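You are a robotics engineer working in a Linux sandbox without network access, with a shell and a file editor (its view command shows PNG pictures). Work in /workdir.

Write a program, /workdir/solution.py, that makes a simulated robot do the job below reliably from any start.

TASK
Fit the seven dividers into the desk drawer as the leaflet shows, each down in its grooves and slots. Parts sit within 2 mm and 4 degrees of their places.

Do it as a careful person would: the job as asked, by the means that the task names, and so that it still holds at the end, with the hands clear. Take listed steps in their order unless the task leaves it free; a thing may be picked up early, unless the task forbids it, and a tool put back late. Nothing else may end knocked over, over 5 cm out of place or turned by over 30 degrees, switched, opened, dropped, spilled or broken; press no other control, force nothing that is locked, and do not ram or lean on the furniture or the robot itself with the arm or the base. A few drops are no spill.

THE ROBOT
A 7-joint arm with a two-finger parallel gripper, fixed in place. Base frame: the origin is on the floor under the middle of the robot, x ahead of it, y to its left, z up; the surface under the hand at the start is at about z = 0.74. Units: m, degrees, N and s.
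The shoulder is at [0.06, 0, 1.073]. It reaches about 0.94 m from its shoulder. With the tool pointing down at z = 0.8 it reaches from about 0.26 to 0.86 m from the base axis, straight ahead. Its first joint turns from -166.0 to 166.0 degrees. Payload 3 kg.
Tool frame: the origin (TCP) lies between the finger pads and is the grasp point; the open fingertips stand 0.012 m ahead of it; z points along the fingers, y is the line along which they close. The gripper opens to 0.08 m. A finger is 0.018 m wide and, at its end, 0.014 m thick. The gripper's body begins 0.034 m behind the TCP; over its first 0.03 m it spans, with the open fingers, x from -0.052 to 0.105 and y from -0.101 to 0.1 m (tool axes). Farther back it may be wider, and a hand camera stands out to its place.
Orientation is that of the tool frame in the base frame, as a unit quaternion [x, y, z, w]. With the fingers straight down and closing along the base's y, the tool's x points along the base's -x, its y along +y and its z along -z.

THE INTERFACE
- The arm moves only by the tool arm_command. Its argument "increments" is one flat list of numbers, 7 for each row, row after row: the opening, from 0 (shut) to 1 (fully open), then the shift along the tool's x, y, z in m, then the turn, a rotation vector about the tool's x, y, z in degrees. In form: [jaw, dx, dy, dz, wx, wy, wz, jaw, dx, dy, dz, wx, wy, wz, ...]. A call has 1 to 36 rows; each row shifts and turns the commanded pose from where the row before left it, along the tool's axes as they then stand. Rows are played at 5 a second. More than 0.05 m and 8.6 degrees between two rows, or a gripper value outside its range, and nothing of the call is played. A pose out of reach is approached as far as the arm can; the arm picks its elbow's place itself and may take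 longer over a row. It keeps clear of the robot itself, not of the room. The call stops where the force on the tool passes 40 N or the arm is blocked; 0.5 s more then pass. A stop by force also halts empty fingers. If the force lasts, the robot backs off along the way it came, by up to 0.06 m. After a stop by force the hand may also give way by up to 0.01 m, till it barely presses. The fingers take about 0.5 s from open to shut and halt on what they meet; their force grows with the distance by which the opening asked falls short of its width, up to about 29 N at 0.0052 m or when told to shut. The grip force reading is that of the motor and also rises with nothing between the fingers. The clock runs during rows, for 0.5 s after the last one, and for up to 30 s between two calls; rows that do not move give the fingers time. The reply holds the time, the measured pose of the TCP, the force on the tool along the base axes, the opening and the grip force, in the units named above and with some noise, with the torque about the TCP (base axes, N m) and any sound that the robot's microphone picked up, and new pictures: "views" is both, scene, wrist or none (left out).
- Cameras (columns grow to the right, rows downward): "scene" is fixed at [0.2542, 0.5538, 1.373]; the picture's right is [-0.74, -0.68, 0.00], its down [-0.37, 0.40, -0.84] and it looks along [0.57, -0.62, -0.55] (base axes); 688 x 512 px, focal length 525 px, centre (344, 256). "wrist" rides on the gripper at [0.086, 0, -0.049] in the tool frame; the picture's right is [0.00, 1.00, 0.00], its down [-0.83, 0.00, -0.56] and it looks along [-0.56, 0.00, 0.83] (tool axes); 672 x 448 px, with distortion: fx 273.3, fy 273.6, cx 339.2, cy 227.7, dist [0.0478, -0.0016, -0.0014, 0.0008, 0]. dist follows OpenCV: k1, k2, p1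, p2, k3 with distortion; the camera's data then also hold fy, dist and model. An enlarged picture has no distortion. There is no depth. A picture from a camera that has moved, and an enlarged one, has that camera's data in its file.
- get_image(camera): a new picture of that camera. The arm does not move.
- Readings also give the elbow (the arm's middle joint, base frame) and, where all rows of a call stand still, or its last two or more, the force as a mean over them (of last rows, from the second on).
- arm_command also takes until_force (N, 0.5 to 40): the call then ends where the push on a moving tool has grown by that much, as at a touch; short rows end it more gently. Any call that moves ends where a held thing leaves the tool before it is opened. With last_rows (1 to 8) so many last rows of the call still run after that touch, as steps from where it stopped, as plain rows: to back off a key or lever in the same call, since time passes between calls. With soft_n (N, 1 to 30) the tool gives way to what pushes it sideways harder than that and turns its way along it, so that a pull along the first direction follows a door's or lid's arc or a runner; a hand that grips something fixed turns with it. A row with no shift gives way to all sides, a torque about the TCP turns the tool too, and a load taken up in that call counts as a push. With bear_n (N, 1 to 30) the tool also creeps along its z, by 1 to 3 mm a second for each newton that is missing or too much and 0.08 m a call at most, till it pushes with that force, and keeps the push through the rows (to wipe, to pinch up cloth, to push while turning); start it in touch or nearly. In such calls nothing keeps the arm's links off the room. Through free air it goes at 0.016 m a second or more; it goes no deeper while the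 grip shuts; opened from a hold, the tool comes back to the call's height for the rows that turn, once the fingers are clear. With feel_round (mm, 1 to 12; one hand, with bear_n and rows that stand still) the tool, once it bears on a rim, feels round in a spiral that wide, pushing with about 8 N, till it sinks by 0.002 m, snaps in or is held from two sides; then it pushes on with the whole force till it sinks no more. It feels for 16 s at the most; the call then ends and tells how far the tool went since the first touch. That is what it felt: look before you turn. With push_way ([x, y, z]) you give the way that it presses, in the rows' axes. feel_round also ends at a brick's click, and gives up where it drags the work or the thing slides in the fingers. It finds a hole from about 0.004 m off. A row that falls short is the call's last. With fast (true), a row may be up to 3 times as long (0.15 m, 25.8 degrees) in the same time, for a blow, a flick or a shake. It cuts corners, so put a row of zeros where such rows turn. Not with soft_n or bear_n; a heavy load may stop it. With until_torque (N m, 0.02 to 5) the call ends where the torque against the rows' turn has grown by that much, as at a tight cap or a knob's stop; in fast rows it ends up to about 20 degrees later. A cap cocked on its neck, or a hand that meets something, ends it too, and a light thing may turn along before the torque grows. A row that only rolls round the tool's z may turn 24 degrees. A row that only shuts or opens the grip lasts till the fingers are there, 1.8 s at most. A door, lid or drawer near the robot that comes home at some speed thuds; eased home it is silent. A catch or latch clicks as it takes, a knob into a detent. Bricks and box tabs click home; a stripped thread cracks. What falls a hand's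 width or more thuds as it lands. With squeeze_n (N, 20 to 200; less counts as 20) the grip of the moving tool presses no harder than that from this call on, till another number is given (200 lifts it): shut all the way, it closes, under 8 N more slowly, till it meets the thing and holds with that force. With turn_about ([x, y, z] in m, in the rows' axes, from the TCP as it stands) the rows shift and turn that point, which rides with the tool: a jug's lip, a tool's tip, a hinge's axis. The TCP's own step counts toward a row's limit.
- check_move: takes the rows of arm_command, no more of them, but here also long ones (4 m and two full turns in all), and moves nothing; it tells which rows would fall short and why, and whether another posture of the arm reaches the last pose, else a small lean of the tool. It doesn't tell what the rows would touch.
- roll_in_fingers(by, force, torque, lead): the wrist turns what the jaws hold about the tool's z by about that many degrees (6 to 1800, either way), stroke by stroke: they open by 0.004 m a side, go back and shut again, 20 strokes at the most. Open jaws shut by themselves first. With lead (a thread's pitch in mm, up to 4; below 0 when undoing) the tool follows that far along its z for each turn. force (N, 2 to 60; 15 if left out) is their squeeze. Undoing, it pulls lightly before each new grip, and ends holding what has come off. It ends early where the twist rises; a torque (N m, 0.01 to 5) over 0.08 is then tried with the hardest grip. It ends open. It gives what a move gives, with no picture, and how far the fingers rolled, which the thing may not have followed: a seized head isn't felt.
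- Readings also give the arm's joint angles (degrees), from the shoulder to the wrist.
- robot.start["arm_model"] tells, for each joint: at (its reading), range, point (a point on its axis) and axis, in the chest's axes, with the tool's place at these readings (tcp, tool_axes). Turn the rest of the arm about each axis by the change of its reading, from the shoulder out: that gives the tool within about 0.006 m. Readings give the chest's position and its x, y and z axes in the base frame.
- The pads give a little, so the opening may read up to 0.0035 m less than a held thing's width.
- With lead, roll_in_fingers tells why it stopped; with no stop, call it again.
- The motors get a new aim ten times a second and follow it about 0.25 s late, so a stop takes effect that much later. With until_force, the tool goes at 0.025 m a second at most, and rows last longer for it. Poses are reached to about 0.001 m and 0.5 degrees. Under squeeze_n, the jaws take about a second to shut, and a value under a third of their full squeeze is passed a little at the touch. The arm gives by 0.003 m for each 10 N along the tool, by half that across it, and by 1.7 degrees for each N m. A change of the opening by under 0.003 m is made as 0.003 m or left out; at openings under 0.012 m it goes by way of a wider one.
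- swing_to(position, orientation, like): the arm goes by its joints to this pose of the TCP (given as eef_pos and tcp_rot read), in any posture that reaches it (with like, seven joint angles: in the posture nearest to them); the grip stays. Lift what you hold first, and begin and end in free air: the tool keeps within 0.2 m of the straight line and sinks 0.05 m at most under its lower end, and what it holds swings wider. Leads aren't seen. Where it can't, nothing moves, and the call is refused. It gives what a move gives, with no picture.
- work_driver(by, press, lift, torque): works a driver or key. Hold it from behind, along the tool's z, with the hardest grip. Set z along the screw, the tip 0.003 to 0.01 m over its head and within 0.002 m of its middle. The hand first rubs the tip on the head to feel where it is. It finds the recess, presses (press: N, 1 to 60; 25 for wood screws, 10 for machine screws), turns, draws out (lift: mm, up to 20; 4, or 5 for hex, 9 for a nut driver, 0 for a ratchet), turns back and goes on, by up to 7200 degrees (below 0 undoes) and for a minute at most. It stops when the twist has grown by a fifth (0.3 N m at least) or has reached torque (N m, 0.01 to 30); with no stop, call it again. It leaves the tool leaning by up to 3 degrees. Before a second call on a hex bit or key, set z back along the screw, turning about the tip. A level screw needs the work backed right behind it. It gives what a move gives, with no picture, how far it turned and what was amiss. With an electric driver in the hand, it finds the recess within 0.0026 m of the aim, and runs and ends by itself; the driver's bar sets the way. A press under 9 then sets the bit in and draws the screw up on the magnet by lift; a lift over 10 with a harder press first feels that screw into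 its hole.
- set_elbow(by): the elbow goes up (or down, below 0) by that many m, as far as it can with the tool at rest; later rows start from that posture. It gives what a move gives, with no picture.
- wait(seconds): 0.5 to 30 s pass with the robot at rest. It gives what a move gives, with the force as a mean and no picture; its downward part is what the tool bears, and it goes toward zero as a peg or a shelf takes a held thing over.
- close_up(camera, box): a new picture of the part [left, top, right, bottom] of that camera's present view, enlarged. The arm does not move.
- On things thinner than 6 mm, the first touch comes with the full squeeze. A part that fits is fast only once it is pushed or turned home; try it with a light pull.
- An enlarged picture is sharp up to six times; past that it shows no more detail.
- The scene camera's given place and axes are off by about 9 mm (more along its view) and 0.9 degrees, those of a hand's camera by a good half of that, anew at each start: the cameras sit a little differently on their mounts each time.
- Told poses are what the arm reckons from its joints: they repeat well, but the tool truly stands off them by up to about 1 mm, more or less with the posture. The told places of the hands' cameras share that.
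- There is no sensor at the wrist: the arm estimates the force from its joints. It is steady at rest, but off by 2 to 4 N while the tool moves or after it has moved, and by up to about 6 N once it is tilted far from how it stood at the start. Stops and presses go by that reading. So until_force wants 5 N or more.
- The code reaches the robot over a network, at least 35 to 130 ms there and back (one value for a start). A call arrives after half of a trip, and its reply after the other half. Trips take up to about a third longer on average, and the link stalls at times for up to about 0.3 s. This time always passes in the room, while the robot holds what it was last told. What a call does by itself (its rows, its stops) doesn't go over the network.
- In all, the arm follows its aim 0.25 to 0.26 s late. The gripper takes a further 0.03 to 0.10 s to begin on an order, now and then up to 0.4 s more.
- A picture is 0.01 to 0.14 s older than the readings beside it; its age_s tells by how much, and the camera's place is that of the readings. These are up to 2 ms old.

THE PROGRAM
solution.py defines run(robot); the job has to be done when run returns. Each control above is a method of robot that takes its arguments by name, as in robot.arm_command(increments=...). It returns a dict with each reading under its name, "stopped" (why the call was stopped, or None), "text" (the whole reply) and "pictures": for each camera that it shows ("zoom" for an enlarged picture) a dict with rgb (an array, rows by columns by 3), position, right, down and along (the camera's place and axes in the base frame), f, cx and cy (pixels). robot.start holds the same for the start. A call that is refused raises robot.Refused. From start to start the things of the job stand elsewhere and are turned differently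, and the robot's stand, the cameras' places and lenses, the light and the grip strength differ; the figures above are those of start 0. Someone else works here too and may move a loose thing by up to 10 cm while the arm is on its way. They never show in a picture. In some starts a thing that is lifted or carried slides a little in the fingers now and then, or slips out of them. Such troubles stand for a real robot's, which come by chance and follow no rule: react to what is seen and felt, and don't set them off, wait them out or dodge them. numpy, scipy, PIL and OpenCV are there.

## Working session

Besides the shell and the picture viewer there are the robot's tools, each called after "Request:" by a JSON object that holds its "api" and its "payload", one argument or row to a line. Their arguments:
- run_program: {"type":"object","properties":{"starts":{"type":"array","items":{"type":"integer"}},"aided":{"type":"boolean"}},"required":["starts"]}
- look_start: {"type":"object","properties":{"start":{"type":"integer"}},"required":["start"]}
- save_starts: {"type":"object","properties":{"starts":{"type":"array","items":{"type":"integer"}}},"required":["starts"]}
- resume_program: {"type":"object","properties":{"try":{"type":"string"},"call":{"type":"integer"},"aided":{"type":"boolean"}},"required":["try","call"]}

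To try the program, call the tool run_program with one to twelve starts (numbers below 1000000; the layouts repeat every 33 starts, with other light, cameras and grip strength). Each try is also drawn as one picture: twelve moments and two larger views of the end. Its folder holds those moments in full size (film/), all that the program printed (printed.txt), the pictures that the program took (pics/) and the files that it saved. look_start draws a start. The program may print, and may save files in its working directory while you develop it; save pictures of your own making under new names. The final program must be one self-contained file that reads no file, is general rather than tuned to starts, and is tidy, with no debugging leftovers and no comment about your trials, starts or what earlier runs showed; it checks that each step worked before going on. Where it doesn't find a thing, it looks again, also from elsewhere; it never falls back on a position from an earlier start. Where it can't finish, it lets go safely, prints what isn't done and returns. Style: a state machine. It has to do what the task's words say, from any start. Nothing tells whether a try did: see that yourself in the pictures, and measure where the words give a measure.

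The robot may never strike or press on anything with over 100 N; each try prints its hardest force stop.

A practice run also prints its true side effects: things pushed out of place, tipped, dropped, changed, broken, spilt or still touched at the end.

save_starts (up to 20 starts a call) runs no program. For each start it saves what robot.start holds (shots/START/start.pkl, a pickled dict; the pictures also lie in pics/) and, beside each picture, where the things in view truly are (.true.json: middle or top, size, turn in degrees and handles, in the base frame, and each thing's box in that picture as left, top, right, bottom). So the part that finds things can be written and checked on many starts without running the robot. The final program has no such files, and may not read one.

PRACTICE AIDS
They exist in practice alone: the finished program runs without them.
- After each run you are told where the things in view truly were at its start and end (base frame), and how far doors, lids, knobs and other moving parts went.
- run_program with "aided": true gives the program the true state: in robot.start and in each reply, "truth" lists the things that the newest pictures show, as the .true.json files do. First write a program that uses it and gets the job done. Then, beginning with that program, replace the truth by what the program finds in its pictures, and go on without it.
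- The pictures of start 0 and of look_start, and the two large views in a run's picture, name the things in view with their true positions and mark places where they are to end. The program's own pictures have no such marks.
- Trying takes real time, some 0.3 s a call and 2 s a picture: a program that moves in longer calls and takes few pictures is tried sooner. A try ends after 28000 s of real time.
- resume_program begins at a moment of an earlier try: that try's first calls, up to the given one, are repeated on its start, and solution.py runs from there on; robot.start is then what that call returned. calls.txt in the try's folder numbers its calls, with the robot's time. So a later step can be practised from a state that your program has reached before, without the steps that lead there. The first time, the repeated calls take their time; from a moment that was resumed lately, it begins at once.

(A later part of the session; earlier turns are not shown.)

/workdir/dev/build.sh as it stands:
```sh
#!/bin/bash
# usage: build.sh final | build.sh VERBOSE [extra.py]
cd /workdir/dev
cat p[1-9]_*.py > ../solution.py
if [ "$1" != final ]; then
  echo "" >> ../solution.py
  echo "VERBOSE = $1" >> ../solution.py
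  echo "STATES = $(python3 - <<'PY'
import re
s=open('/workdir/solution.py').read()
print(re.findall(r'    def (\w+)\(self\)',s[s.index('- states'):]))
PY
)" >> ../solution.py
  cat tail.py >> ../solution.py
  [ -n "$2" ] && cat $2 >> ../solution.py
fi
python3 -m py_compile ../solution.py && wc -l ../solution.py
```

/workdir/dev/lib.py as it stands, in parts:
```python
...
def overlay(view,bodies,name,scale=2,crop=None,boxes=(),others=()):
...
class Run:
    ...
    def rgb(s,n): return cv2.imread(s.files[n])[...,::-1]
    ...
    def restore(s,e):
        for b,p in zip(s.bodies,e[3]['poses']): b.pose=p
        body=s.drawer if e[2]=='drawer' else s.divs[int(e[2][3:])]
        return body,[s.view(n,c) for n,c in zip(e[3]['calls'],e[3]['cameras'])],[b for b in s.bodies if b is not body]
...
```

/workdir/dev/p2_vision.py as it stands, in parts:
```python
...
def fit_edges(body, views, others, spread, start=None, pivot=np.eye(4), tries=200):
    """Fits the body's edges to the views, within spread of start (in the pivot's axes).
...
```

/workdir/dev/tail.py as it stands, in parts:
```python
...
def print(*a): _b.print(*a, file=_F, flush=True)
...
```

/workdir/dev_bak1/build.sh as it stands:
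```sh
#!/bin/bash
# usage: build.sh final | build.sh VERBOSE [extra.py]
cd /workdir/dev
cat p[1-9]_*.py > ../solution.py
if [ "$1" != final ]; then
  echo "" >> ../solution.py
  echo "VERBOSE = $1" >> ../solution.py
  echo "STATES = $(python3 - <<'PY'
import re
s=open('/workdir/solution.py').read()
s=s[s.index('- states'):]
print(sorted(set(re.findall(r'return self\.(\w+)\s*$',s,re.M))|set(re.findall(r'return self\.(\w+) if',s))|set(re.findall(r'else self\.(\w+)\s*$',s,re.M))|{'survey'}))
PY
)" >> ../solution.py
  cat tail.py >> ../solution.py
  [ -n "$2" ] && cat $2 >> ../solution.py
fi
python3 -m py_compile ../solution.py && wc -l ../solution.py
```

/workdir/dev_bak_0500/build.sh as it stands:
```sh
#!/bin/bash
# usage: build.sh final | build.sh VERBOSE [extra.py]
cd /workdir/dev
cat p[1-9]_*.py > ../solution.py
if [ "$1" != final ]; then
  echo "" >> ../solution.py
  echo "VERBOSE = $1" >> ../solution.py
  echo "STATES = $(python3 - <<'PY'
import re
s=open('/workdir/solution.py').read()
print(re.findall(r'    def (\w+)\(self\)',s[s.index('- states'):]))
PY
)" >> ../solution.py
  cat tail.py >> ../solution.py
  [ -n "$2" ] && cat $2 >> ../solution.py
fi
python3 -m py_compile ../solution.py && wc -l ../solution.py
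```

Request:
{"api": "run_program", "payload": {
  "starts": [200,201,202,203,204,205,206,207,208,209,210,211]
}}

```text
start 200: the program ran to its end; ended at 296 s after 197 calls; force stops 0; side effects: none; picture: runs/029_start200/film.png
truly, at the start (base frame, m): long divider middle [0.283, 0.728, 0.78], turned 45.0 degrees; long divider middle [0.251, 0.76, 0.78], turned 45.0 degrees; cross divider middle [0.219, 0.792, 0.78], turned 45.0 degrees; cross divider middle [0.188, 0.824, 0.78], turned 45.0 degrees; short divider middle [0.608, 0.403, 0.78], turned 45.0 degrees; short divider middle [0.644, 0.368, 0.78], turned 45.0 degrees; short divider middle [0.679, 0.332, 0.78], turned 45.0 degrees; grooved desk drawer middle [0.437, 0.564, 0.792], turned -45.0 degrees
truly, at the end (base frame, m): long divider middle [0.474, 0.601, 0.786], turned 135.0 degrees; long divider middle [0.424, 0.551, 0.786], turned 135.0 degrees; cross divider middle [0.413, 0.612, 0.786], turned 45.0 degrees; cross divider middle [0.484, 0.541, 0.786], turned 45.0 degrees; short divider middle [0.357, 0.625, 0.786], turned 45.0 degrees; short divider middle [0.427, 0.554, 0.786], turned 45.0 degrees; short divider middle [0.498, 0.484, 0.786], turned 45.0 degrees; grooved desk drawer middle [0.437, 0.564, 0.792], turned -45.0 degrees; divider kit board middle [0.442, 0.569, 0.756], turned -45.0 degrees; divider leaflet middle [0.661, 0.79, 0.873], turned -47.0 degrees
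All seven dividers are in place.

start 201: the program ran to its end; ended at 296 s after 189 calls; force stops 0; side effects: none; picture: runs/029_start201/film.png
truly, at the start (base frame, m): long divider middle [0.665, 0.215, 0.78], turned 0.0 degrees; long divider middle [0.665, 0.26, 0.78], turned 0.0 degrees; cross divider middle [0.665, 0.305, 0.78], turned 0.0 degrees; cross divider middle [0.665, 0.35, 0.78], turned 0.0 degrees; short divider middle [0.665, -0.245, 0.78], turned 0.0 degrees; short divider middle [0.665, -0.295, 0.78], turned 0.0 degrees; short divider middle [0.665, -0.345, 0.78], turned 0.0 degrees; grooved desk drawer middle [0.658, -0.01, 0.792], turned -90.0 degrees
truly, at the end (base frame, m): long divider middle [0.711, -0.01, 0.786], turned 90.0 degrees; long divider middle [0.641, -0.01, 0.786], turned 90.0 degrees; cross divider middle [0.675, 0.04, 0.786], turned 0.0 degrees; cross divider middle [0.675, -0.06, 0.786], turned 0.0 degrees; short divider middle [0.645, 0.09, 0.786], turned 0.0 degrees; short divider middle [0.644, -0.01, 0.786], turned 0.0 degrees; short divider middle [0.645, -0.11, 0.786], turned 0.0 degrees; grooved desk drawer middle [0.658, -0.01, 0.792], turned -90.0 degrees; divider kit board middle [0.665, -0.01, 0.756], turned -90.0 degrees; divider leaflet middle [0.972, -0.045, 0.873], turned -95.0 degrees
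truly, parts that move: first panel cam turns from 0 (shut) to 170 (open) degrees: -0 at the start, -0 to -0 on the way, -0 at the end
All seven dividers are in place.

start 202: the program ran to its end; ended at 402 s after 214 calls; force stops 0; side effects: none; picture: runs/029_start202/film.png
truly, at the start (base frame, m): long divider middle [0.715, 0.165, 0.78], turned 0.0 degrees; long divider middle [0.715, 0.21, 0.78], turned 0.0 degrees; cross divider middle [0.715, 0.255, 0.78], turned 0.0 degrees; cross divider middle [0.715, 0.3, 0.78], turned 0.0 degrees; short divider middle [0.715, -0.295, 0.78], turned 0.0 degrees; short divider middle [0.715, -0.345, 0.78], turned 0.0 degrees; short divider middle [0.715, -0.395, 0.78], turned 0.0 degrees
truly, at the end (base frame, m): long divider middle [0.76, -0.06, 0.786], turned 90.0 degrees; long divider middle [0.69, -0.06, 0.786], turned 90.0 degrees; cross divider middle [0.725, -0.01, 0.786], turned 0.0 degrees; cross divider middle [0.715, 0.3, 0.78], turned 0.0 degrees; short divider middle [0.715, -0.295, 0.78], turned 0.0 degrees; short divider middle [0.715, -0.345, 0.78], turned 0.0 degrees; short divider middle [0.715, -0.395, 0.78], turned 0.0 degrees; grooved desk drawer middle [0.707, -0.06, 0.792], turned -90.0 degrees; divider kit board middle [0.715, -0.06, 0.756], turned -90.0 degrees; divider leaflet middle [1.035, -0.063, 0.873], turned -85.0 degrees
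truly, parts that move: island right top drawer slides from 0 (shut) to 351 (open) mm: 0 at the start, 0 to 0 on the way, 0 at the end
Stopped: could not get the divider down in its grooves
Not in place: 3 (cross), 4 (cross), 5 (short), 6 (short), 7 (short)

start 203: the program ran to its end; ended at 286 s after 180 calls; force stops 0; side effects: none; picture: runs/029_start203/film.png
truly, at the start (base frame, m): long divider middle [0.665, 0.215, 0.78], turned 0.0 degrees; long divider middle [0.665, 0.26, 0.78], turned 0.0 degrees; cross divider middle [0.665, 0.305, 0.78], turned 0.0 degrees; cross divider middle [0.665, 0.35, 0.78], turned 0.0 degrees; short divider middle [0.665, -0.245, 0.78], turned 0.0 degrees; short divider middle [0.665, -0.295, 0.78], turned 0.0 degrees; short divider middle [0.665, -0.345, 0.78], turned 0.0 degrees; grooved desk drawer middle [0.658, -0.01, 0.792], turned -90.0 degrees; divider kit board middle [0.665, -0.01, 0.756], turned -90.0 degrees
truly, at the end (base frame, m): long divider middle [0.711, -0.009, 0.786], turned 90.0 degrees; long divider middle [0.641, -0.01, 0.786], turned 90.0 degrees; cross divider middle [0.676, 0.04, 0.786], turned 0.0 degrees; cross divider middle [0.676, -0.06, 0.786], turned 0.0 degrees; short divider middle [0.644, 0.091, 0.786], turned 0.0 degrees; short divider middle [0.645, -0.009, 0.786], turned 0.0 degrees; short divider middle [0.645, -0.11, 0.786], turned 0.0 degrees; grooved desk drawer middle [0.658, -0.01, 0.792], turned -90.0 degrees; divider kit board middle [0.665, -0.01, 0.756], turned -90.0 degrees; divider leaflet middle [0.968, -0.043, 0.873], turned -84.0 degrees
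truly, parts that move: island right top drawer slides from 0 (shut) to 351 (open) mm: 0 at the start, 0 to 0 on the way, 0 at the end
All seven dividers are in place.

start 204: the program ran to its end; ended at 286 s after 183 calls; force stops 0; side effects: none; picture: runs/029_start204/film.png
truly, at the start (base frame, m): long divider middle [0.665, 0.215, 0.78], turned 0.0 degrees; long divider middle [0.665, 0.26, 0.78], turned 0.0 degrees; cross divider middle [0.665, 0.305, 0.78], turned 0.0 degrees; cross divider middle [0.665, 0.35, 0.78], turned 0.0 degrees; short divider middle [0.665, -0.245, 0.78], turned 0.0 degrees; short divider middle [0.665, -0.295, 0.78], turned 0.0 degrees; short divider middle [0.665, -0.345, 0.78], turned 0.0 degrees
truly, at the end (base frame, m): long divider middle [0.71, -0.01, 0.786], turned 90.0 degrees; long divider middle [0.64, -0.01, 0.786], turned 90.0 degrees; cross divider middle [0.674, 0.04, 0.786], turned 0.0 degrees; cross divider middle [0.675, -0.06, 0.786], turned 0.0 degrees; short divider middle [0.644, 0.09, 0.786], turned 0.0 degrees; short divider middle [0.644, -0.01, 0.786], turned 0.0 degrees; short divider middle [0.644, -0.11, 0.786], turned 0.0 degrees; grooved desk drawer middle [0.657, -0.01, 0.792], turned -90.0 degrees; divider kit board middle [0.665, -0.01, 0.756], turned -90.0 degrees; divider leaflet middle [0.98, -0.049, 0.873], turned -81.0 degrees
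truly, parts that move: island right top drawer slides from 0 (shut) to 351 (open) mm: 0 at the start, 0 to 0 on the way, 0 at the end
All seven dividers are in place.

start 205: the program ran to its end; ended at 437 s after 282 calls; force stops 0; side effects: none; picture: runs/029_start205/film.png
truly, at the start (base frame, m): long divider middle [0.665, 0.265, 0.78], turned 0.0 degrees; long divider middle [0.665, 0.31, 0.78], turned 0.0 degrees; cross divider middle [0.665, 0.355, 0.78], turned 0.0 degrees; cross divider middle [0.665, 0.4, 0.78], turned 0.0 degrees; short divider middle [0.665, -0.195, 0.78], turned 0.0 degrees; short divider middle [0.665, -0.245, 0.78], turned 0.0 degrees; short divider middle [0.665, -0.295, 0.78], turned 0.0 degrees; seat cover middle [0.662, -0.519, 0.798], its own corners [[0.532, -0.636, 0.799], [0.78, -0.641, 0.799], [0.787, -0.409, 0.799], [0.539, -0.404, 0.799]], 100% lying open; stool seat board middle [0.66, -0.52, 0.789], turned 0.0 degrees; grooved desk drawer middle [0.658, 0.04, 0.792], turned -90.0 degrees
truly, at the end (base frame, m): long divider middle [0.71, 0.04, 0.786], turned 90.0 degrees; long divider middle [0.64, 0.04, 0.786], turned 90.0 degrees; cross divider middle [0.675, 0.09, 0.786], turned 0.0 degrees; cross divider middle [0.675, -0.01, 0.786], turned 0.0 degrees; short divider middle [0.644, 0.14, 0.786], turned 0.0 degrees; short divider middle [0.645, 0.04, 0.786], turned 0.0 degrees; short divider middle [0.644, -0.06, 0.786], turned 0.0 degrees; grooved desk drawer middle [0.658, 0.04, 0.792], turned -90.0 degrees; divider kit board middle [0.665, 0.04, 0.756], turned -90.0 degrees; divider leaflet middle [0.958, 0.054, 0.873], turned -89.0 degrees
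All seven dividers are in place.

start 206: the program ran to its end; ended at 402 s after 244 calls; force stops 0; side effects: none; picture: runs/029_start206/film.png
truly, at the start (base frame, m): long divider middle [0.389, 0.693, 0.78], turned 45.0 degrees; long divider middle [0.357, 0.725, 0.78], turned 45.0 degrees; cross divider middle [0.325, 0.757, 0.78], turned 45.0 degrees; cross divider middle [0.294, 0.788, 0.78], turned 45.0 degrees; short divider middle [0.714, 0.368, 0.78], turned 45.0 degrees; short divider middle [0.75, 0.332, 0.78], turned 45.0 degrees; short divider middle [0.785, 0.297, 0.78], turned 45.0 degrees; grooved desk drawer middle [0.543, 0.528, 0.792], turned -45.0 degrees; divider kit board middle [0.548, 0.534, 0.756], turned -45.0 degrees
truly, at the end (base frame, m): long divider middle [0.579, 0.565, 0.786], turned 135.0 degrees; long divider middle [0.53, 0.516, 0.786], turned 135.0 degrees; cross divider middle [0.52, 0.576, 0.786], turned 45.0 degrees; cross divider middle [0.59, 0.505, 0.786], turned 45.0 degrees; short divider middle [0.462, 0.59, 0.786], turned 45.0 degrees; short divider middle [0.533, 0.519, 0.786], turned 45.0 degrees; short divider middle [0.604, 0.448, 0.786], turned 45.0 degrees; grooved desk drawer middle [0.543, 0.528, 0.792], turned -45.0 degrees; divider kit board middle [0.548, 0.534, 0.756], turned -45.0 degrees; divider leaflet middle [0.818, 0.718, 0.873], turned -56.0 degrees
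truly, parts that move: first panel cam turns from 0 (shut) to 170 (open) degrees: -0 at the start, -0 to -0 on the way, -0 at the end
All seven dividers are in place.

start 207: the program ran to its end; ended at 288 s after 189 calls; force stops 0; side effects: none; picture: runs/029_start207/film.png
truly, at the start (base frame, m): long divider middle [0.665, 0.215, 0.78], turned 0.0 degrees; long divider middle [0.665, 0.26, 0.78], turned 0.0 degrees; cross divider middle [0.665, 0.305, 0.78], turned 0.0 degrees; cross divider middle [0.665, 0.35, 0.78], turned 0.0 degrees; short divider middle [0.665, -0.245, 0.78], turned 0.0 degrees; short divider middle [0.665, -0.295, 0.78], turned 0.0 degrees; short divider middle [0.665, -0.345, 0.78], turned 0.0 degrees
truly, at the end (base frame, m): long divider middle [0.711, -0.01, 0.786], turned 90.0 degrees; long divider middle [0.641, -0.01, 0.786], turned 90.0 degrees; cross divider middle [0.675, 0.04, 0.786], turned 0.0 degrees; cross divider middle [0.675, -0.06, 0.786], turned 0.0 degrees; short divider middle [0.644, 0.09, 0.786], turned 0.0 degrees; short divider middle [0.644, -0.01, 0.786], turned 0.0 degrees; short divider middle [0.645, -0.11, 0.786], turned 0.0 degrees; grooved desk drawer middle [0.658, -0.01, 0.792], turned -90.0 degrees; divider kit board middle [0.665, -0.01, 0.756], turned -90.0 degrees; divider leaflet middle [0.985, 0.04, 0.873], turned -101.0 degrees
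All seven dividers are in place.

start 208: the program ran to its end; ended at 457 s after 265 calls; force stops 0; side effects: none; picture: runs/029_start208/film.png
truly, at the start (base frame, m): long divider middle [0.665, 0.165, 0.78], turned 0.0 degrees; long divider middle [0.665, 0.21, 0.78], turned 0.0 degrees; cross divider middle [0.665, 0.255, 0.78], turned 0.0 degrees; cross divider middle [0.665, 0.3, 0.78], turned 0.0 degrees; short divider middle [0.665, -0.295, 0.78], turned 0.0 degrees; short divider middle [0.665, -0.345, 0.78], turned 0.0 degrees; short divider middle [0.665, -0.395, 0.78], turned 0.0 degrees
truly, at the end (base frame, m): long divider middle [0.709, -0.059, 0.786], turned 90.0 degrees; long divider middle [0.639, -0.06, 0.786], turned -90.0 degrees; cross divider middle [0.673, -0.009, 0.786], turned 0.0 degrees; cross divider middle [0.674, -0.11, 0.786], turned 0.0 degrees; short divider middle [0.642, 0.04, 0.786], turned 0.0 degrees; short divider middle [0.643, -0.06, 0.786], turned 0.0 degrees; short divider middle [0.644, -0.159, 0.786], turned 0.0 degrees; grooved desk drawer middle [0.656, -0.06, 0.792], turned -90.0 degrees; divider kit board middle [0.665, -0.06, 0.756], turned -90.0 degrees; divider leaflet middle [0.992, -0.085, 0.873], turned -89.0 degrees
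truly, parts that move: first panel cam turns from 0 (shut) to 170 (open) degrees: -0 at the start, -0 to -0 on the way, -0 at the end
All seven dividers are in place.

start 209: the program ran to its end; ended at 319 s after 216 calls; force stops 0; side effects: none; picture: runs/029_start209/film.png
truly, at the start (base frame, m): long divider middle [0.354, 0.658, 0.78], turned 45.0 degrees; long divider middle [0.322, 0.689, 0.78], turned 45.0 degrees; cross divider middle [0.29, 0.721, 0.78], turned 45.0 degrees; cross divider middle [0.258, 0.753, 0.78], turned 45.0 degrees; short divider middle [0.679, 0.332, 0.78], turned 45.0 degrees; short divider middle [0.714, 0.297, 0.78], turned 45.0 degrees; short divider middle [0.75, 0.261, 0.78], turned 45.0 degrees
truly, at the end (base frame, m): long divider middle [0.544, 0.531, 0.786], turned 135.0 degrees; long divider middle [0.495, 0.481, 0.786], turned 135.0 degrees; cross divider middle [0.484, 0.541, 0.786], turned 45.0 degrees; cross divider middle [0.555, 0.47, 0.786], turned 45.0 degrees; short divider middle [0.427, 0.554, 0.786], turned 45.0 degrees; short divider middle [0.498, 0.484, 0.786], turned 45.0 degrees; short divider middle [0.569, 0.414, 0.786], turned 45.0 degrees; grooved desk drawer middle [0.507, 0.493, 0.792], turned -45.0 degrees; divider kit board middle [0.513, 0.498, 0.756], turned -45.0 degrees; divider leaflet middle [0.706, 0.771, 0.873], turned -37.0 degrees
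All seven dividers are in place.

start 210: the program ran to its end; ended at 316 s after 198 calls; force stops 0; side effects: none; picture: runs/029_start210/film.png
truly, at the start (base frame, m): long divider middle [0.318, 0.693, 0.78], turned 45.0 degrees; long divider middle [0.286, 0.725, 0.78], turned 45.0 degrees; cross divider middle [0.255, 0.757, 0.78], turned 45.0 degrees; cross divider middle [0.223, 0.788, 0.78], turned 45.0 degrees; short divider middle [0.643, 0.368, 0.78], turned 45.0 degrees; short divider middle [0.679, 0.332, 0.78], turned 45.0 degrees; short divider middle [0.714, 0.297, 0.78], turned 45.0 degrees; grooved desk drawer middle [0.472, 0.529, 0.792], turned -45.0 degrees; divider kit board middle [0.477, 0.534, 0.756], turned -45.0 degrees
truly, at the end (base frame, m): long divider middle [0.509, 0.566, 0.786], turned 135.0 degrees; long divider middle [0.46, 0.517, 0.786], turned 135.0 degrees; cross divider middle [0.449, 0.577, 0.786], turned 45.0 degrees; cross divider middle [0.52, 0.506, 0.786], turned 45.0 degrees; short divider middle [0.392, 0.59, 0.786], turned 45.0 degrees; short divider middle [0.463, 0.519, 0.786], turned 45.0 degrees; short divider middle [0.534, 0.449, 0.786], turned 45.0 degrees; grooved desk drawer middle [0.472, 0.529, 0.792], turned -45.0 degrees; divider kit board middle [0.477, 0.534, 0.756], turned -45.0 degrees; divider leaflet middle [0.671, 0.766, 0.873], turned -42.0 degrees
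truly, parts that move: first panel cam turns from 0 (shut) to 170 (open) degrees: -0 at the start, -0 to -0 on the way, -0 at the end
All seven dividers are in place.

start 211: the program ran to its end; ended at 284 s after 188 calls; force stops 0; side effects: none; picture: runs/029_start211/film.png
truly, at the start (base frame, m): long divider middle [0.424, 0.658, 0.78], turned 45.0 degrees; long divider middle [0.393, 0.689, 0.78], turned 45.0 degrees; cross divider middle [0.361, 0.721, 0.78], turned 45.0 degrees; cross divider middle [0.329, 0.753, 0.78], turned 45.0 degrees; short divider middle [0.75, 0.332, 0.78], turned 45.0 degrees; short divider middle [0.785, 0.297, 0.78], turned 45.0 degrees; short divider middle [0.82, 0.261, 0.78], turned 45.0 degrees
truly, at the end (base frame, m): long divider middle [0.616, 0.531, 0.786], turned 135.0 degrees; long divider middle [0.566, 0.481, 0.786], turned 135.0 degrees; cross divider middle [0.555, 0.541, 0.786], turned 45.0 degrees; cross divider middle [0.626, 0.47, 0.786], turned 45.0 degrees; short divider middle [0.499, 0.555, 0.786], turned 45.0 degrees; short divider middle [0.569, 0.484, 0.786], turned 45.0 degrees; short divider middle [0.64, 0.413, 0.786], turned 45.0 degrees; grooved desk drawer middle [0.578, 0.493, 0.792], turned -45.0 degrees; divider kit board middle [0.583, 0.498, 0.756], turned -45.0 degrees; divider leaflet middle [0.787, 0.745, 0.873], turned -45.0 degrees
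All seven dividers are in place.
```

```bash
cd /workdir; cp solution.py dev/final_v1.py; dev/build.sh 1
```

```text
1571 ../solution.py
```

Request:
{"api": "run_program", "payload": {
  "starts": [202,205,206,208],
  "aided": true
}}

```text
start 202: the program ran to its end; ended at 500 s after 277 calls; force stops 0; side effects: none; picture: runs/030_start202/film.png
truly, at the start (base frame, m): long divider middle [0.715, 0.165, 0.78], turned 0.0 degrees; long divider middle [0.715, 0.21, 0.78], turned 0.0 degrees; cross divider middle [0.715, 0.255, 0.78], turned 0.0 degrees; cross divider middle [0.715, 0.3, 0.78], turned 0.0 degrees; short divider middle [0.715, -0.295, 0.78], turned 0.0 degrees; short divider middle [0.715, -0.345, 0.78], turned 0.0 degrees; short divider middle [0.715, -0.395, 0.78], turned 0.0 degrees
truly, at the end (base frame, m): long divider middle [0.76, -0.06, 0.786], turned 90.0 degrees; long divider middle [0.69, -0.06, 0.786], turned 90.0 degrees; cross divider middle [0.724, -0.01, 0.786], turned 0.0 degrees; cross divider middle [0.715, 0.3, 0.78], turned 0.0 degrees; short divider middle [0.715, -0.295, 0.78], turned 0.0 degrees; short divider middle [0.715, -0.345, 0.78], turned 0.0 degrees; short divider middle [0.715, -0.395, 0.78], turned 0.0 degrees; grooved desk drawer middle [0.708, -0.06, 0.792], turned -90.0 degrees; divider kit board middle [0.715, -0.06, 0.756], turned -90.0 degrees; divider leaflet middle [1.035, -0.063, 0.873], turned -85.0 degrees
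truly, parts that move: island right top drawer slides from 0 (shut) to 351 (open) mm: 0 at the start, 0 to 0 on the way, 0 at the end
Stopped: could not get the divider down in its grooves | Not in place: 3 (cross), 4 (cross), 5 (short), 6 (short), 7 (short)

start 205: the program ran to its end; ended at 484 s after 293 calls; force stops 0; side effects: none; picture: runs/030_start205/film.png
truly, at the start (base frame, m): long divider middle [0.665, 0.265, 0.78], turned 0.0 degrees; long divider middle [0.665, 0.31, 0.78], turned 0.0 degrees; cross divider middle [0.665, 0.355, 0.78], turned 0.0 degrees; cross divider middle [0.665, 0.4, 0.78], turned 0.0 degrees; short divider middle [0.665, -0.195, 0.78], turned 0.0 degrees; short divider middle [0.665, -0.245, 0.78], turned 0.0 degrees; short divider middle [0.665, -0.295, 0.78], turned 0.0 degrees; seat cover middle [0.662, -0.519, 0.798], its own corners [[0.532, -0.636, 0.799], [0.78, -0.641, 0.799], [0.787, -0.409, 0.799], [0.539, -0.404, 0.799]], 100% lying open; stool seat board middle [0.66, -0.52, 0.789], turned 0.0 degrees; grooved desk drawer middle [0.658, 0.04, 0.792], turned -90.0 degrees
truly, at the end (base frame, m): long divider middle [0.71, 0.04, 0.786], turned 90.0 degrees; long divider middle [0.64, 0.04, 0.786], turned 90.0 degrees; cross divider middle [0.675, 0.09, 0.786], turned 0.0 degrees; cross divider middle [0.675, -0.01, 0.786], turned 0.0 degrees; short divider middle [0.645, 0.14, 0.786], turned 0.0 degrees; short divider middle [0.645, 0.04, 0.786], turned 0.0 degrees; short divider middle [0.645, -0.06, 0.786], turned 0.0 degrees; grooved desk drawer middle [0.658, 0.04, 0.792], turned -90.0 degrees; divider kit board middle [0.665, 0.04, 0.756], turned -90.0 degrees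; divider leaflet middle [0.958, 0.054, 0.873], turned -89.0 degrees
truly, parts that move: first panel cam turns from 0 (shut) to 170 (open) degrees: -0 at the start, -0 to -0 on the way, -0 at the end
All seven dividers are in place.

start 206: the program ran to its end; ended at 352 s after 220 calls; force stops 0; side effects: none; picture: runs/030_start206/film.png
truly, at the start (base frame, m): long divider middle [0.389, 0.693, 0.78], turned 45.0 degrees; long divider middle [0.357, 0.725, 0.78], turned 45.0 degrees; cross divider middle [0.325, 0.757, 0.78], turned 45.0 degrees; cross divider middle [0.294, 0.788, 0.78], turned 45.0 degrees; short divider middle [0.714, 0.368, 0.78], turned 45.0 degrees; short divider middle [0.75, 0.332, 0.78], turned 45.0 degrees; short divider middle [0.785, 0.297, 0.78], turned 45.0 degrees; grooved desk drawer middle [0.543, 0.528, 0.792], turned -45.0 degrees; divider kit board middle [0.548, 0.534, 0.756], turned -45.0 degrees
truly, at the end (base frame, m): long divider middle [0.579, 0.566, 0.786], turned 135.0 degrees; long divider middle [0.53, 0.516, 0.786], turned 135.0 degrees; cross divider middle [0.519, 0.576, 0.786], turned 45.0 degrees; cross divider middle [0.59, 0.505, 0.786], turned 45.0 degrees; short divider middle [0.462, 0.59, 0.786], turned 45.0 degrees; short divider middle [0.533, 0.519, 0.786], turned 45.0 degrees; short divider middle [0.603, 0.448, 0.786], turned 45.0 degrees; grooved desk drawer middle [0.543, 0.528, 0.792], turned -45.0 degrees; divider kit board middle [0.548, 0.534, 0.756], turned -45.0 degrees; divider leaflet middle [0.818, 0.718, 0.873], turned -56.0 degrees
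truly, parts that move: first panel cam turns from 0 (shut) to 170 (open) degrees: -0 at the start, -0 to -0 on the way, -0 at the end
All seven dividers are in place.

start 208: the program ran to its end; ended at 364 s after 236 calls; force stops 0; side effects: none; picture: runs/030_start208/film.png
truly, at the start (base frame, m): long divider middle [0.665, 0.165, 0.78], turned 0.0 degrees; long divider middle [0.665, 0.21, 0.78], turned 0.0 degrees; cross divider middle [0.665, 0.255, 0.78], turned 0.0 degrees; cross divider middle [0.665, 0.3, 0.78], turned 0.0 degrees; short divider middle [0.665, -0.295, 0.78], turned 0.0 degrees; short divider middle [0.665, -0.345, 0.78], turned 0.0 degrees; short divider middle [0.665, -0.395, 0.78], turned 0.0 degrees
truly, at the end (base frame, m): long divider middle [0.71, -0.06, 0.786], turned 90.0 degrees; long divider middle [0.64, -0.06, 0.786], turned 90.0 degrees; cross divider middle [0.675, -0.01, 0.786], turned 0.0 degrees; cross divider middle [0.675, -0.11, 0.786], turned 0.0 degrees; short divider middle [0.644, 0.04, 0.786], turned 0.0 degrees; short divider middle [0.644, -0.06, 0.786], turned 0.0 degrees; short divider middle [0.645, -0.16, 0.786], turned 0.0 degrees; grooved desk drawer middle [0.658, -0.06, 0.792], turned -90.0 degrees; divider kit board middle [0.665, -0.06, 0.756], turned -90.0 degrees; divider leaflet middle [0.992, -0.085, 0.873], turned -89.0 degrees
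truly, parts that move: first panel cam turns from 0 (shut) to 170 (open) degrees: -0 at the start, -0 to -0 on the way, -0 at the end
All seven dividers are in place.
```

View /workdir/runs/029_start202/film.png

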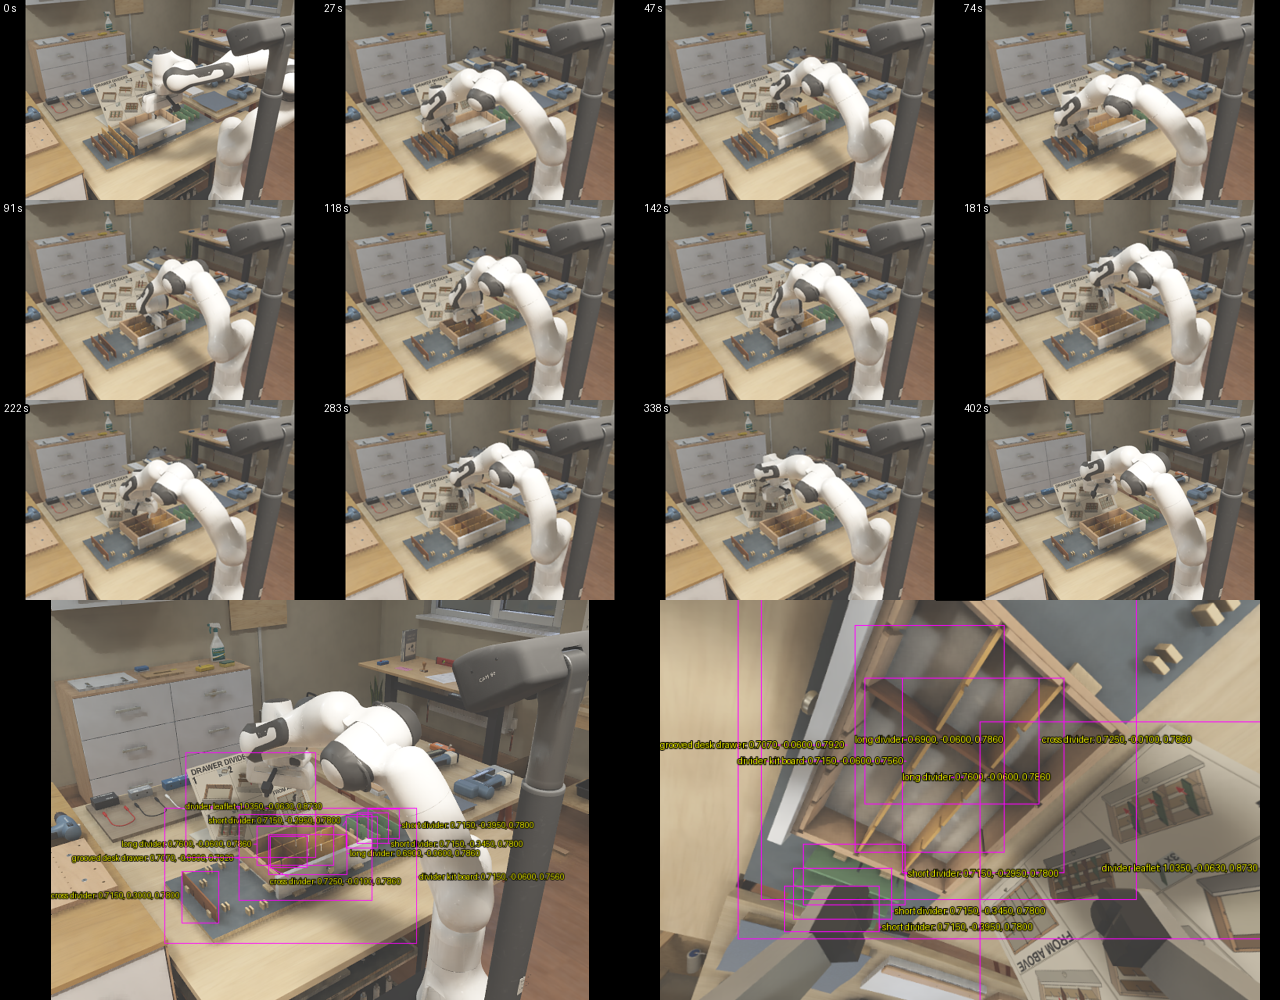

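```bash
cd /workdir; cut -c1-200 runs/030_start202/trace.txt | grep -v '^   !' | sed -n 1,110p; python3 dev/sum.py 030; cat dev/lib.py
```

```text
survey[None] 1-2 > calibrate 
calibrate[None] 3-12 > choose [-6.13  3.36  9.71 -0.12 -0.27 -0.35][723.86 -59.89 755.59   0.     0.    -0.13]
choose[0] 13-12 > locate 
locate[0] 13-14 > pick 
pick[0] 15-19 > carry 
carry[0] 20-21 > align 
align[0] 22-27 > enter ends y [-0.37  0.45] x 0.05 z [66.07 66.23] grasp [  0.37  -0.32 -13.94  -0.02  -0.02  -0.16]
enter[0] 28-29 > seat ends y [0.05 0.72] x 0.13 z [54.92 54.9 ] grasp [  0.38  -0.32 -13.95  -0.02  -0.01  -0.15]
seat[0] 30-32 > inspect 
inspect[0] 33-36 > choose [ 0.02 -0.04  0.06  0.54 -0.08  0.17] 0.79
choose[1] 37-36 > locate 
locate[1] 37-38 > pick 
pick[1] 39-43 > carry 
carry[1] 44-45 > align 
align[1] 46-53 > enter ends y [ 0.35 -0.45] x 0.04 z [65.45 66.  ] grasp [  0.65  -0.32 -13.73   0.    -0.13  -0.18]
enter[1] 54-55 > seat ends y [ 0.22 -0.49] x -0.06 z [54.66 55.43] grasp [  0.63  -0.35 -13.69   0.01  -0.19  -0.19]
seat[1] 56-58 > inspect 
inspect[1] 59-62 > choose [-0.34 -0.19  0.17  0.19 -0.06 -0.11] 0.76
choose[2] 63-62 > locate 
locate[2] 63-64 > pick 
pick[2] 65-69 > carry 
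carry[2] 70-71 > align 
align[2] 72-73 > enter ends y [-0.02  0.05] x -0.11 z [65.74 66.33] grasp [ 54.32  -0.39 -14.41  -0.01   0.44  -0.1 ]
enter[2] 74-76 > align ends y [ 0.06 -1.08] x 0.57 z [54.66 57.68] grasp [ 54.84  -0.9  -13.45  -0.    -0.22  -0.45]
align[2] 77-86 > enter ends y [-0.45 -0.12] x -0.10 z [65.81 66.48] grasp [ 54.36  -0.34 -14.76  -0.01   0.6   -0.09]
enter[2] 87-89 > regrip ends y [ 0.42 -0.99] x 0.71 z [54.21 58.3 ] grasp [ 55.    -1.07 -13.33  -0.01  -0.31  -0.56]
regrip[2] 90-98 > lift w 3.8 tool [-54.   0.  14.   0.  -0.   0.]
lift[2] 99-101 > carry w 3.8 tool [-53.5   0.2  14.2  -0.   -0.1   0.1]
carry[2] 102-103 > align 
align[2] 104-107 > enter ends y [-0.36  0.21] x -0.22 z [66.5  67.12] grasp [ 53.47  -0.36 -14.17  -0.     0.1   -0.11]
enter[2] 108-110 > align ends y [-0.18 -1.12] x 1.21 z [53.81 57.04] grasp [ 53.95  -0.86 -13.23   0.    -0.57  -0.45]
align[2] 111-124 > enter ends y [-0.26  0.29] x -0.36 z [65.37 65.67] grasp [ 53.48  -0.37 -14.27  -0.01   0.14  -0.11]
enter[2] 125-127 > regrip ends y [ 0.06 -0.6 ] x 0.65 z [54.85 57.4 ] grasp [ 53.93  -0.85 -13.33  -0.02  -0.47  -0.44]
regrip[2] 128-136 > lift w 3.8 tool [-54.   0.  14.   0.  -0.   0.]
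lift[2] 137-139 > carry w 3.8 tool [-53.6   0.2  14.2  -0.   -0.5   0.1]
carry[2] 140-141 > align 
align[2] 142-147 > enter ends y [ 0.19 -0.41] x -0.27 z [66.28 65.49] grasp [ 53.45  -0.35 -14.63   0.     0.63  -0.1 ]
     fit 149 div2 [ 0.19 -0.17  0.3   0.01 -0.24 -0.12] 0.6 409
     fit 149 div2 [ 0.2  -0.16  0.37  0.01 -0.27 -0.12] 0.6 401
enter[2] 148-149 > seat ends y [ 0.53 -0.49] x -0.07 z [54.92 55.01] grasp [ 53.65  -0.52 -14.33   0.01   0.39  -0.23]
seat[2] 150-152 > inspect 
     fit 154 div2 [-0.02  0.04  0.16  0.05 -0.04 -0.06] 0.57 754
inspect[2] 153-156 > search [-0.02  0.04  0.16  0.05 -0.04 -0.06] 0.57
search[2] 157-158 > scan 
scan[2] 159-164 > inspect at [ 0.1 49.7 31. ] ypr [-180.    -0.1    0.1] err [ 0.1 -0.2  0.6] tilt 0
     fit 166 div2 [-0.74 -0.18  0.3  -0.28  0.07 -0.02] 0.56 787
inspect[2] 165-168 > search [-0.74 -0.18  0.3  -0.28  0.07 -0.02] 0.56
search[2] 169-170 > scan 
scan[2] 171-176 > inspect at [-0.  49.7 31.1] ypr [ 0.   0.1 -0. ] err [-0.  -0.2  0.7] tilt 0
     fit 178 div2 [-0.54 -0.21  0.24 -0.2   0.06  0.  ] 0.55 777
inspect[2] 177-180 > search [-0.54 -0.21  0.24 -0.2   0.06  0.  ] 0.55
search[2] 181-182 > scan 
scan[2] 183-188 > inspect at [ 0.  49.7 31.1] ypr [180.   -0.    0.1] err [ 0.  -0.2  0.7] tilt 0
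     fit 190 div2 [-0.73 -0.17  0.32 -0.24  0.1  -0.02] 0.55 782
inspect[2] 189-192 > search [-0.73 -0.17  0.32 -0.24  0.1  -0.02] 0.55
search[2] 193-194 > scan 
scan[2] 195-200 > inspect at [ 0.  49.7 31. ] ypr [-0.   0.1 -0.1] err [-0.  -0.2  0.6] tilt 0
     fit 202 div2 [-0.57 -0.21  0.24 -0.26  0.07 -0.03] 0.54 759
inspect[2] 201-204 > search [-0.57 -0.21  0.24 -0.26  0.07 -0.03] 0.54
search[2] 205-206 > scan 
scan[2] 207-212 > inspect at [ 0.2 49.7 31.1] ypr [0.  0.1 0. ] err [ 0.2 -0.1  0.7] tilt 0
     fit 214 div2 [-0.36 -0.2   0.22 -0.23  0.07 -0.01] 0.55 778
inspect[2] 213-216 > search [-0.36 -0.2   0.22 -0.23  0.07 -0.01] 0.55
search[2] 217-218 > scan 
scan[2] 219-224 > inspect at [-0.3 49.8 31.1] ypr [0.  0.1 0.2] err [-0.4 -0.1  0.6] tilt 0
     fit 226 div2 [-0.67 -0.25  0.26 -0.26  0.07 -0.  ] 0.56 785
inspect[2] 225-228 > search [-0.67 -0.25  0.26 -0.26  0.07 -0.  ] 0.56
search[2] 229-230 > scan 
scan[2] 231-236 > inspect at [ 0.  49.7 31.1] ypr [ 0.   0.  -0.1] err [-0.  -0.2  0.7] tilt 0
     fit 238 div2 [-0.6  -0.24  0.26 -0.32  0.07 -0.02] 0.57 805
inspect[2] 237-240 > search [-0.6  -0.24  0.26 -0.32  0.07 -0.02] 0.57
search[2] 241-242 > scan 
scan[2] 243-248 > inspect at [ 0.1 49.7 31.1] ypr [ 0.  0. -0.] err [ 0.1 -0.1  0.7] tilt 0
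     fit 250 div2 [-0.5  -0.2   0.31 -0.26  0.09 -0.05] 0.54 765
inspect[2] 249-252 > search [-0.5  -0.2   0.31 -0.26  0.09 -0.05] 0.54
search[2] 253-254 > scan 
scan[2] 255-260 > inspect at [-0.1 49.8 31. ] ypr [0.  0.  0.2] err [-0.1 -0.1  0.6] tilt 0
     fit 262 div2 [-0.77 -0.19  0.28 -0.19  0.09 -0.02] 0.55 779
inspect[2] 261-264 > search [-0.77 -0.19  0.28 -0.19  0.09 -0.02] 0.55
search[2] 265-266 > scan 
scan[2] 267-272 > inspect at [ 0.2 49.7 31. ] ypr [180.   -0.1   0.1] err [ 0.1 -0.2  0.6] tilt 0
Stopped: could not get the divider down in its grooves
Not in place: 3 (cross), 4 (cross), 5 (short), 6 (short), 7 (short)
abandon[2] 273-275 > None 
030_start202 locate[0]>pick@13 carry[0]>align@20 locate[1]>pick@37 carry[1]>align@44 locate[2]>pick@63 carry[2]>align@70 enter[2]>align@74 enter[2]>regrip@87 regrip@90 carry[2]>align@102 enter[2]>align@108 enter[2]>regrip@125 regrip@128 carry[2]>align@140 inspect[2]>search@153 (0,50,31|-180,-0,0) inspect[2]>search@165 (-0,50,31|0,0,-0) inspect[2]>search@177 (0,50,31|180,-0,0) inspect[2]>search@189 (0,50,31|-0,0,-0) inspect[2]>search@201 (0,50,31|0,0,0) inspect[2]>search@213 (-0,50,31|0,0,0) inspect[2]>search@225 (0,50,31|0,0,-0) inspect[2]>search@237 (0,50,31|0,0,-0) inspect[2]>search@249 (-0,50,31|0,0,0) inspect[2]>search@261 (0,50,31|180,-0,0) 
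  Stopped: could not get the divider down in its grooves
030_start205 locate[0]>pick@13 carry[0]>align@20 locate[1]>pick@37 carry[1]>align@44 locate[2]>pick@61 
  #2 carry slip@68 (-12,315,25|0,0,-0) F0 carry[2]>align@90 locate[3]>pick@111 carry[3]>align@118 enter[3]>align@124 enter[3]>regrip@133 regrip@136 carry[3]>align@148 inspect[3]>search@159 (0,-50,31|0,0,0) locate[4]>pick@176 carry[4]>align@183 locate[5]>pick@196 
  #5 carry slip@203 (-13,-284,25|0,-0,-0) F0 regrip@225 carry[5]>align@237 locate[6]>search@252 (-8,-335,25|0,0,0) F0 carry[6]>align@273
030_start206 locate[0]>pick@13 carry[0]>align@20 locate[1]>pick@37 carry[1]>align@44 locate[2]>pick@59 pick-FAIL@61 (-10,315,25|180,-0,0) F0 carry[2]>align@86 locate[3]>pick@101 carry[3]>align@108 locate[4]>pick@123 carry[4]>align@130 locate[5]>pick@147 carry[5]>align@154 locate[6]>pick@173 pick-FAIL@175 (-10,-335,25|0,0,-0) F0 carry[6]>align@200
030_start208 locate[0]>pick@13 carry[0]>align@20 locate[1]>pick@43 carry[1]>align@50 locate[2]>pick@69 carry[2]>align@76 locate[3]>pick@99 carry[3]>align@106 locate[4]>pick@125 carry[4]>regrip@132 regrip@134 carry[4]>align@145 locate[5]>pick@158 carry[5]>align@165 locate[6]>pick@182 carry[6]>regrip@189 regrip@191 regrip@203 carry[6]>align@214
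import pickle,json,time,sys
exec(open('/workdir/dev/p1_model.py').read()+open('/workdir/dev/p2_vision.py').read()+open('/workdir/dev/p3_stray.py').read()+open('/workdir/dev/p4_grips.py').read())
np.set_printoptions(precision=2,suppress=True,linewidth=200)
MOUNT=motion([85.9,.1,-49.1,-26.79,-26.8,87.08])
def tool_of(r):
    t=camera_pose(r['pictures']['wrist'])@inv(MOUNT)
    return t
def truth_pose(x):
    return pose(np.array(x['centre'])*1000,x['yaw'])
def overlay(view,bodies,name,scale=2,crop=None,boxes=(),others=()):
    im=cv2.resize(view.rgb.astype(np.uint8),None,fx=scale,fy=scale,interpolation=cv2.INTER_CUBIC)
    eye=view.camera[:3,3]
    cols=[(255,0,0),(0,0,255),(0,200,0),(255,0,255)]
    for i,b in enumerate(bodies):
        P=transform(b.pose,b.points); px,ins=view.project(P)
        vis=ins&(cast(eye,P,[*bodies,*others,*view.fingers])[0]>1)
        for p in px[vis]:
            cv2.circle(im,tuple(np.round(((p+.5)*scale-.5)*16).astype(int)),12,cols[i%4],-1,cv2.LINE_AA,4)
    for b in boxes:
        for box in b.boxes:
            c=np.array(list(product(*box))); px,_=view.project(transform(b.pose,c))
            for i in range(8):
                for j in range(i):
                    if (c[i]!=c[j]).sum()==1:
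                        cv2.line(im,tuple(((px[i]+.5)*scale).astype(int)),tuple(((px[j]+.5)*scale).astype(int)),(0,255,255),1)
    if crop is not None:
        l,t,r,bo=np.array(crop)*scale; im=im[t:bo,l:r]
    if name: cv2.imwrite(name,im[...,::-1])
    return im
import glob
class Run:
    def __init__(s,name):
        s.dir=glob.glob(f'/workdir/runs/{name}')[0]; s.log=pickle.load(open(s.dir+'/log.pkl','rb'))
        s.calls={e[1]:e for e in s.log if e[0]=='call'}
        files=sorted(f for f in glob.glob(s.dir+'/pics/*.png') if not f.split('/')[-1].startswith('000'))
        withpic=[(n,c) for n,e in s.calls.items() for c in e[4]['pictures']]
        s.files=dict(zip([n for n,c in withpic],files)); s.cams=dict(withpic)
        s.fits=[e for e in s.log if e[0]=='fit']
        s.board,s.drawer=make_board(),make_drawer(); s.divs=[Divider(*h) for h in HOLDERS]; s.bodies=[s.board,s.drawer,*s.divs]
        st=[e for e in s.log if e[0]=='mount']
        s.told,s.mount=st[-1][1:] if st else (MOUNT,None)
    def rgb(s,n): return cv2.imread(s.files[n])[...,::-1]
    def width(s,n):
        while 'width' not in s.calls[n][4]: n-=1
        return s.calls[n][4]['width']*1000
    def view(s,n,camera=None):
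        p=dict(s.calls[n][4]['pictures'][s.cams[n]]); p['rgb']=s.rgb(n)
        v=View(p,camera_pose(p)@inv(s.told),s.width(n),s.mount)
        if camera is not None: v.camera=camera
        return v
    def restore(s,e):
        for b,p in zip(s.bodies,e[3]['poses']): b.pose=p
        body=s.drawer if e[2]=='drawer' else s.divs[int(e[2][3:])]
        return body,[s.view(n,c) for n,c in zip(e[3]['calls'],e[3]['cameras'])],[b for b in s.bodies if b is not body]
    def show(s,e,name,**k):
        body,views,others=s.restore(e); body.pose=e[3]['fit'][0]
        return overlay(views[0],[body],name,others=others,**k)
def palette_of(R):
    P=Palette()
    for e in R.fits[1:6]:
        _,(v,),_=R.restore(e); F=e[3]['fit'][0]
        R.board.pose=R.drawer.pose=F
        for x in R.divs: x.pose=F@x.holder
        P.learn(v,R.bodies)
    return P
def scan_of(R,i):
    e=[e for e in R.log if e[0]=='scan'][i]
    for b,p in zip(R.bodies,e[4]): b.pose=p
    S=make_surroundings(); S.pose=R.board.pose; D=R.divs[e[1]]
    return D,[R.view(n,c) for n,c in zip(e[2],e[3])],[S]+[b for b in R.bodies if b is not D]
def desc(R,P):
    r=inv(R.board.pose)@P
    return 'at %s ypr %s'%(r[:3,3].round(1),Rotation.from_matrix(r[:3,:3]).as_euler('ZYX',degrees=True).round(1))
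```

```bash
cd /workdir/dev; cat > t_a.py <<'E'
from lib import *
R=Run('030_start202')
e=[e for e in R.fits if e[1]==154 and e[2]=='div2'][0]
body,views,others=R.restore(e); body.pose=e[3]['fit'][0]
a=[np.hstack([v.rgb.astype(np.uint8),overlay(v,[body],None,scale=1,others=others)]) for v in views]
cv2.imwrite('o.png',np.vstack(a)[...,::-1])
for v in views: print(fit_edges(body,[v],others,(.5,.4,4,.4,2,.15))[1:3])
E
python3 t_a.py
```

```text
(np.float64(0.7325070411318302), np.float64(371.2099428527756))
(np.float64(0.48692481589003156), np.float64(302.140993822472))
```

View /workdir/dev/o.png

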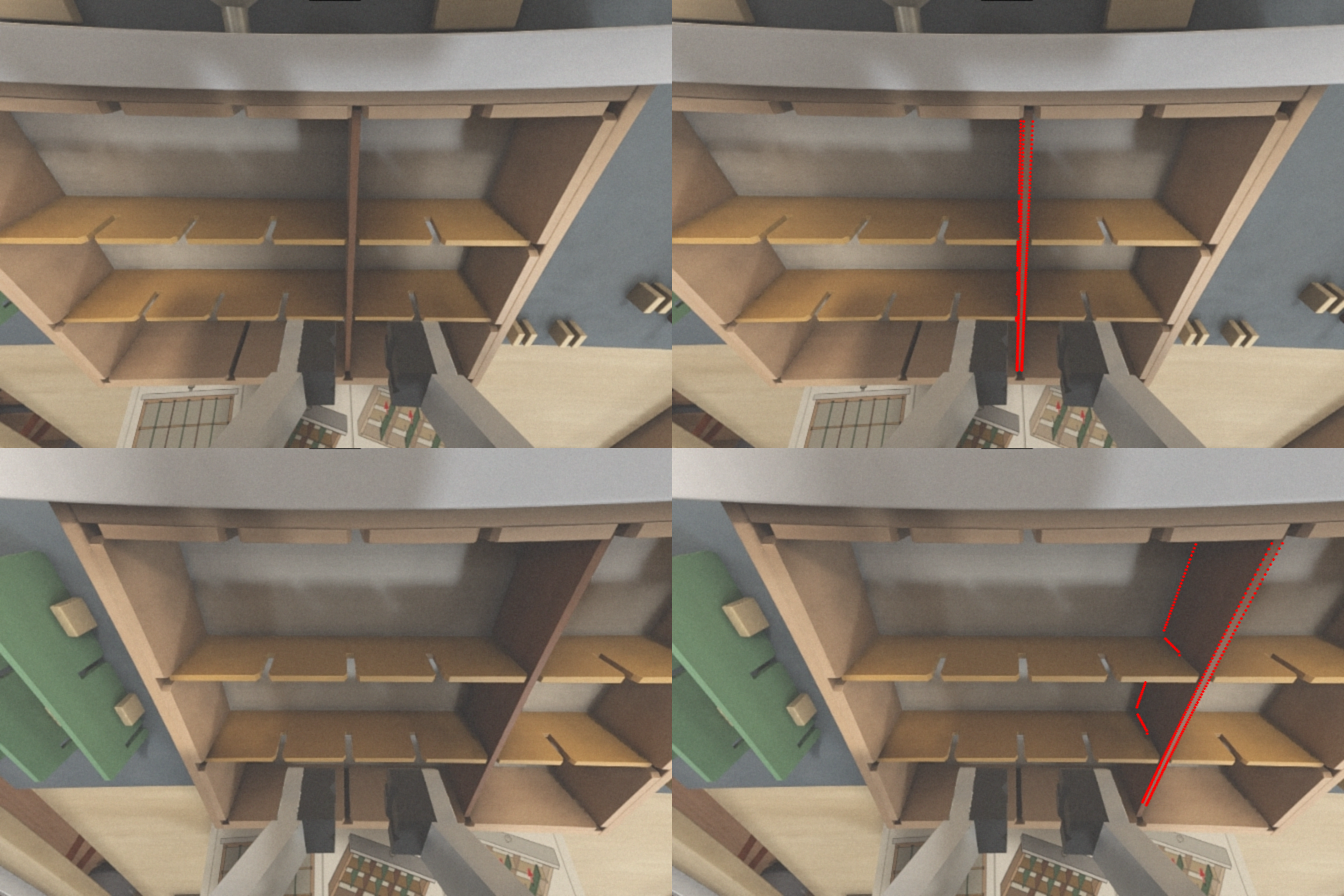

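Request:
{"api": "save_starts", "payload": {
  "starts": [300,301,302,303,304,305,306,307,308,309,310,311,312,313,314,315,316,317,318,319]
}}

```text
shots/300: start.pkl, pics/000_scene.true.json, pics/000_wrist.true.json
shots/301: start.pkl, pics/000_scene.true.json, pics/000_wrist.true.json
shots/302: start.pkl, pics/000_scene.true.json, pics/000_wrist.true.json
shots/303: start.pkl, pics/000_scene.true.json, pics/000_wrist.true.json
shots/304: start.pkl, pics/000_scene.true.json, pics/000_wrist.true.json
shots/305: start.pkl, pics/000_scene.true.json, pics/000_wrist.true.json
shots/306: start.pkl, pics/000_scene.true.json, pics/000_wrist.true.json
shots/307: start.pkl, pics/000_scene.true.json, pics/000_wrist.true.json
shots/308: start.pkl, pics/000_scene.true.json, pics/000_wrist.true.json
shots/309: start.pkl, pics/000_scene.true.json, pics/000_wrist.true.json
shots/310: start.pkl, pics/000_scene.true.json, pics/000_wrist.true.json
shots/311: start.pkl, pics/000_scene.true.json, pics/000_wrist.true.json
shots/312: start.pkl, pics/000_scene.true.json, pics/000_wrist.true.json
shots/313: start.pkl, pics/000_scene.true.json, pics/000_wrist.true.json
shots/314: start.pkl, pics/000_scene.true.json, pics/000_wrist.true.json
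shots/315: start.pkl, pics/000_scene.true.json, pics/000_wrist.true.json
shots/316: start.pkl, pics/000_scene.true.json, pics/000_wrist.true.json
shots/317: start.pkl, pics/000_scene.true.json, pics/000_wrist.true.json
shots/318: start.pkl, pics/000_scene.true.json, pics/000_wrist.true.json
shots/319: start.pkl, pics/000_scene.true.json, pics/000_wrist.true.json
```

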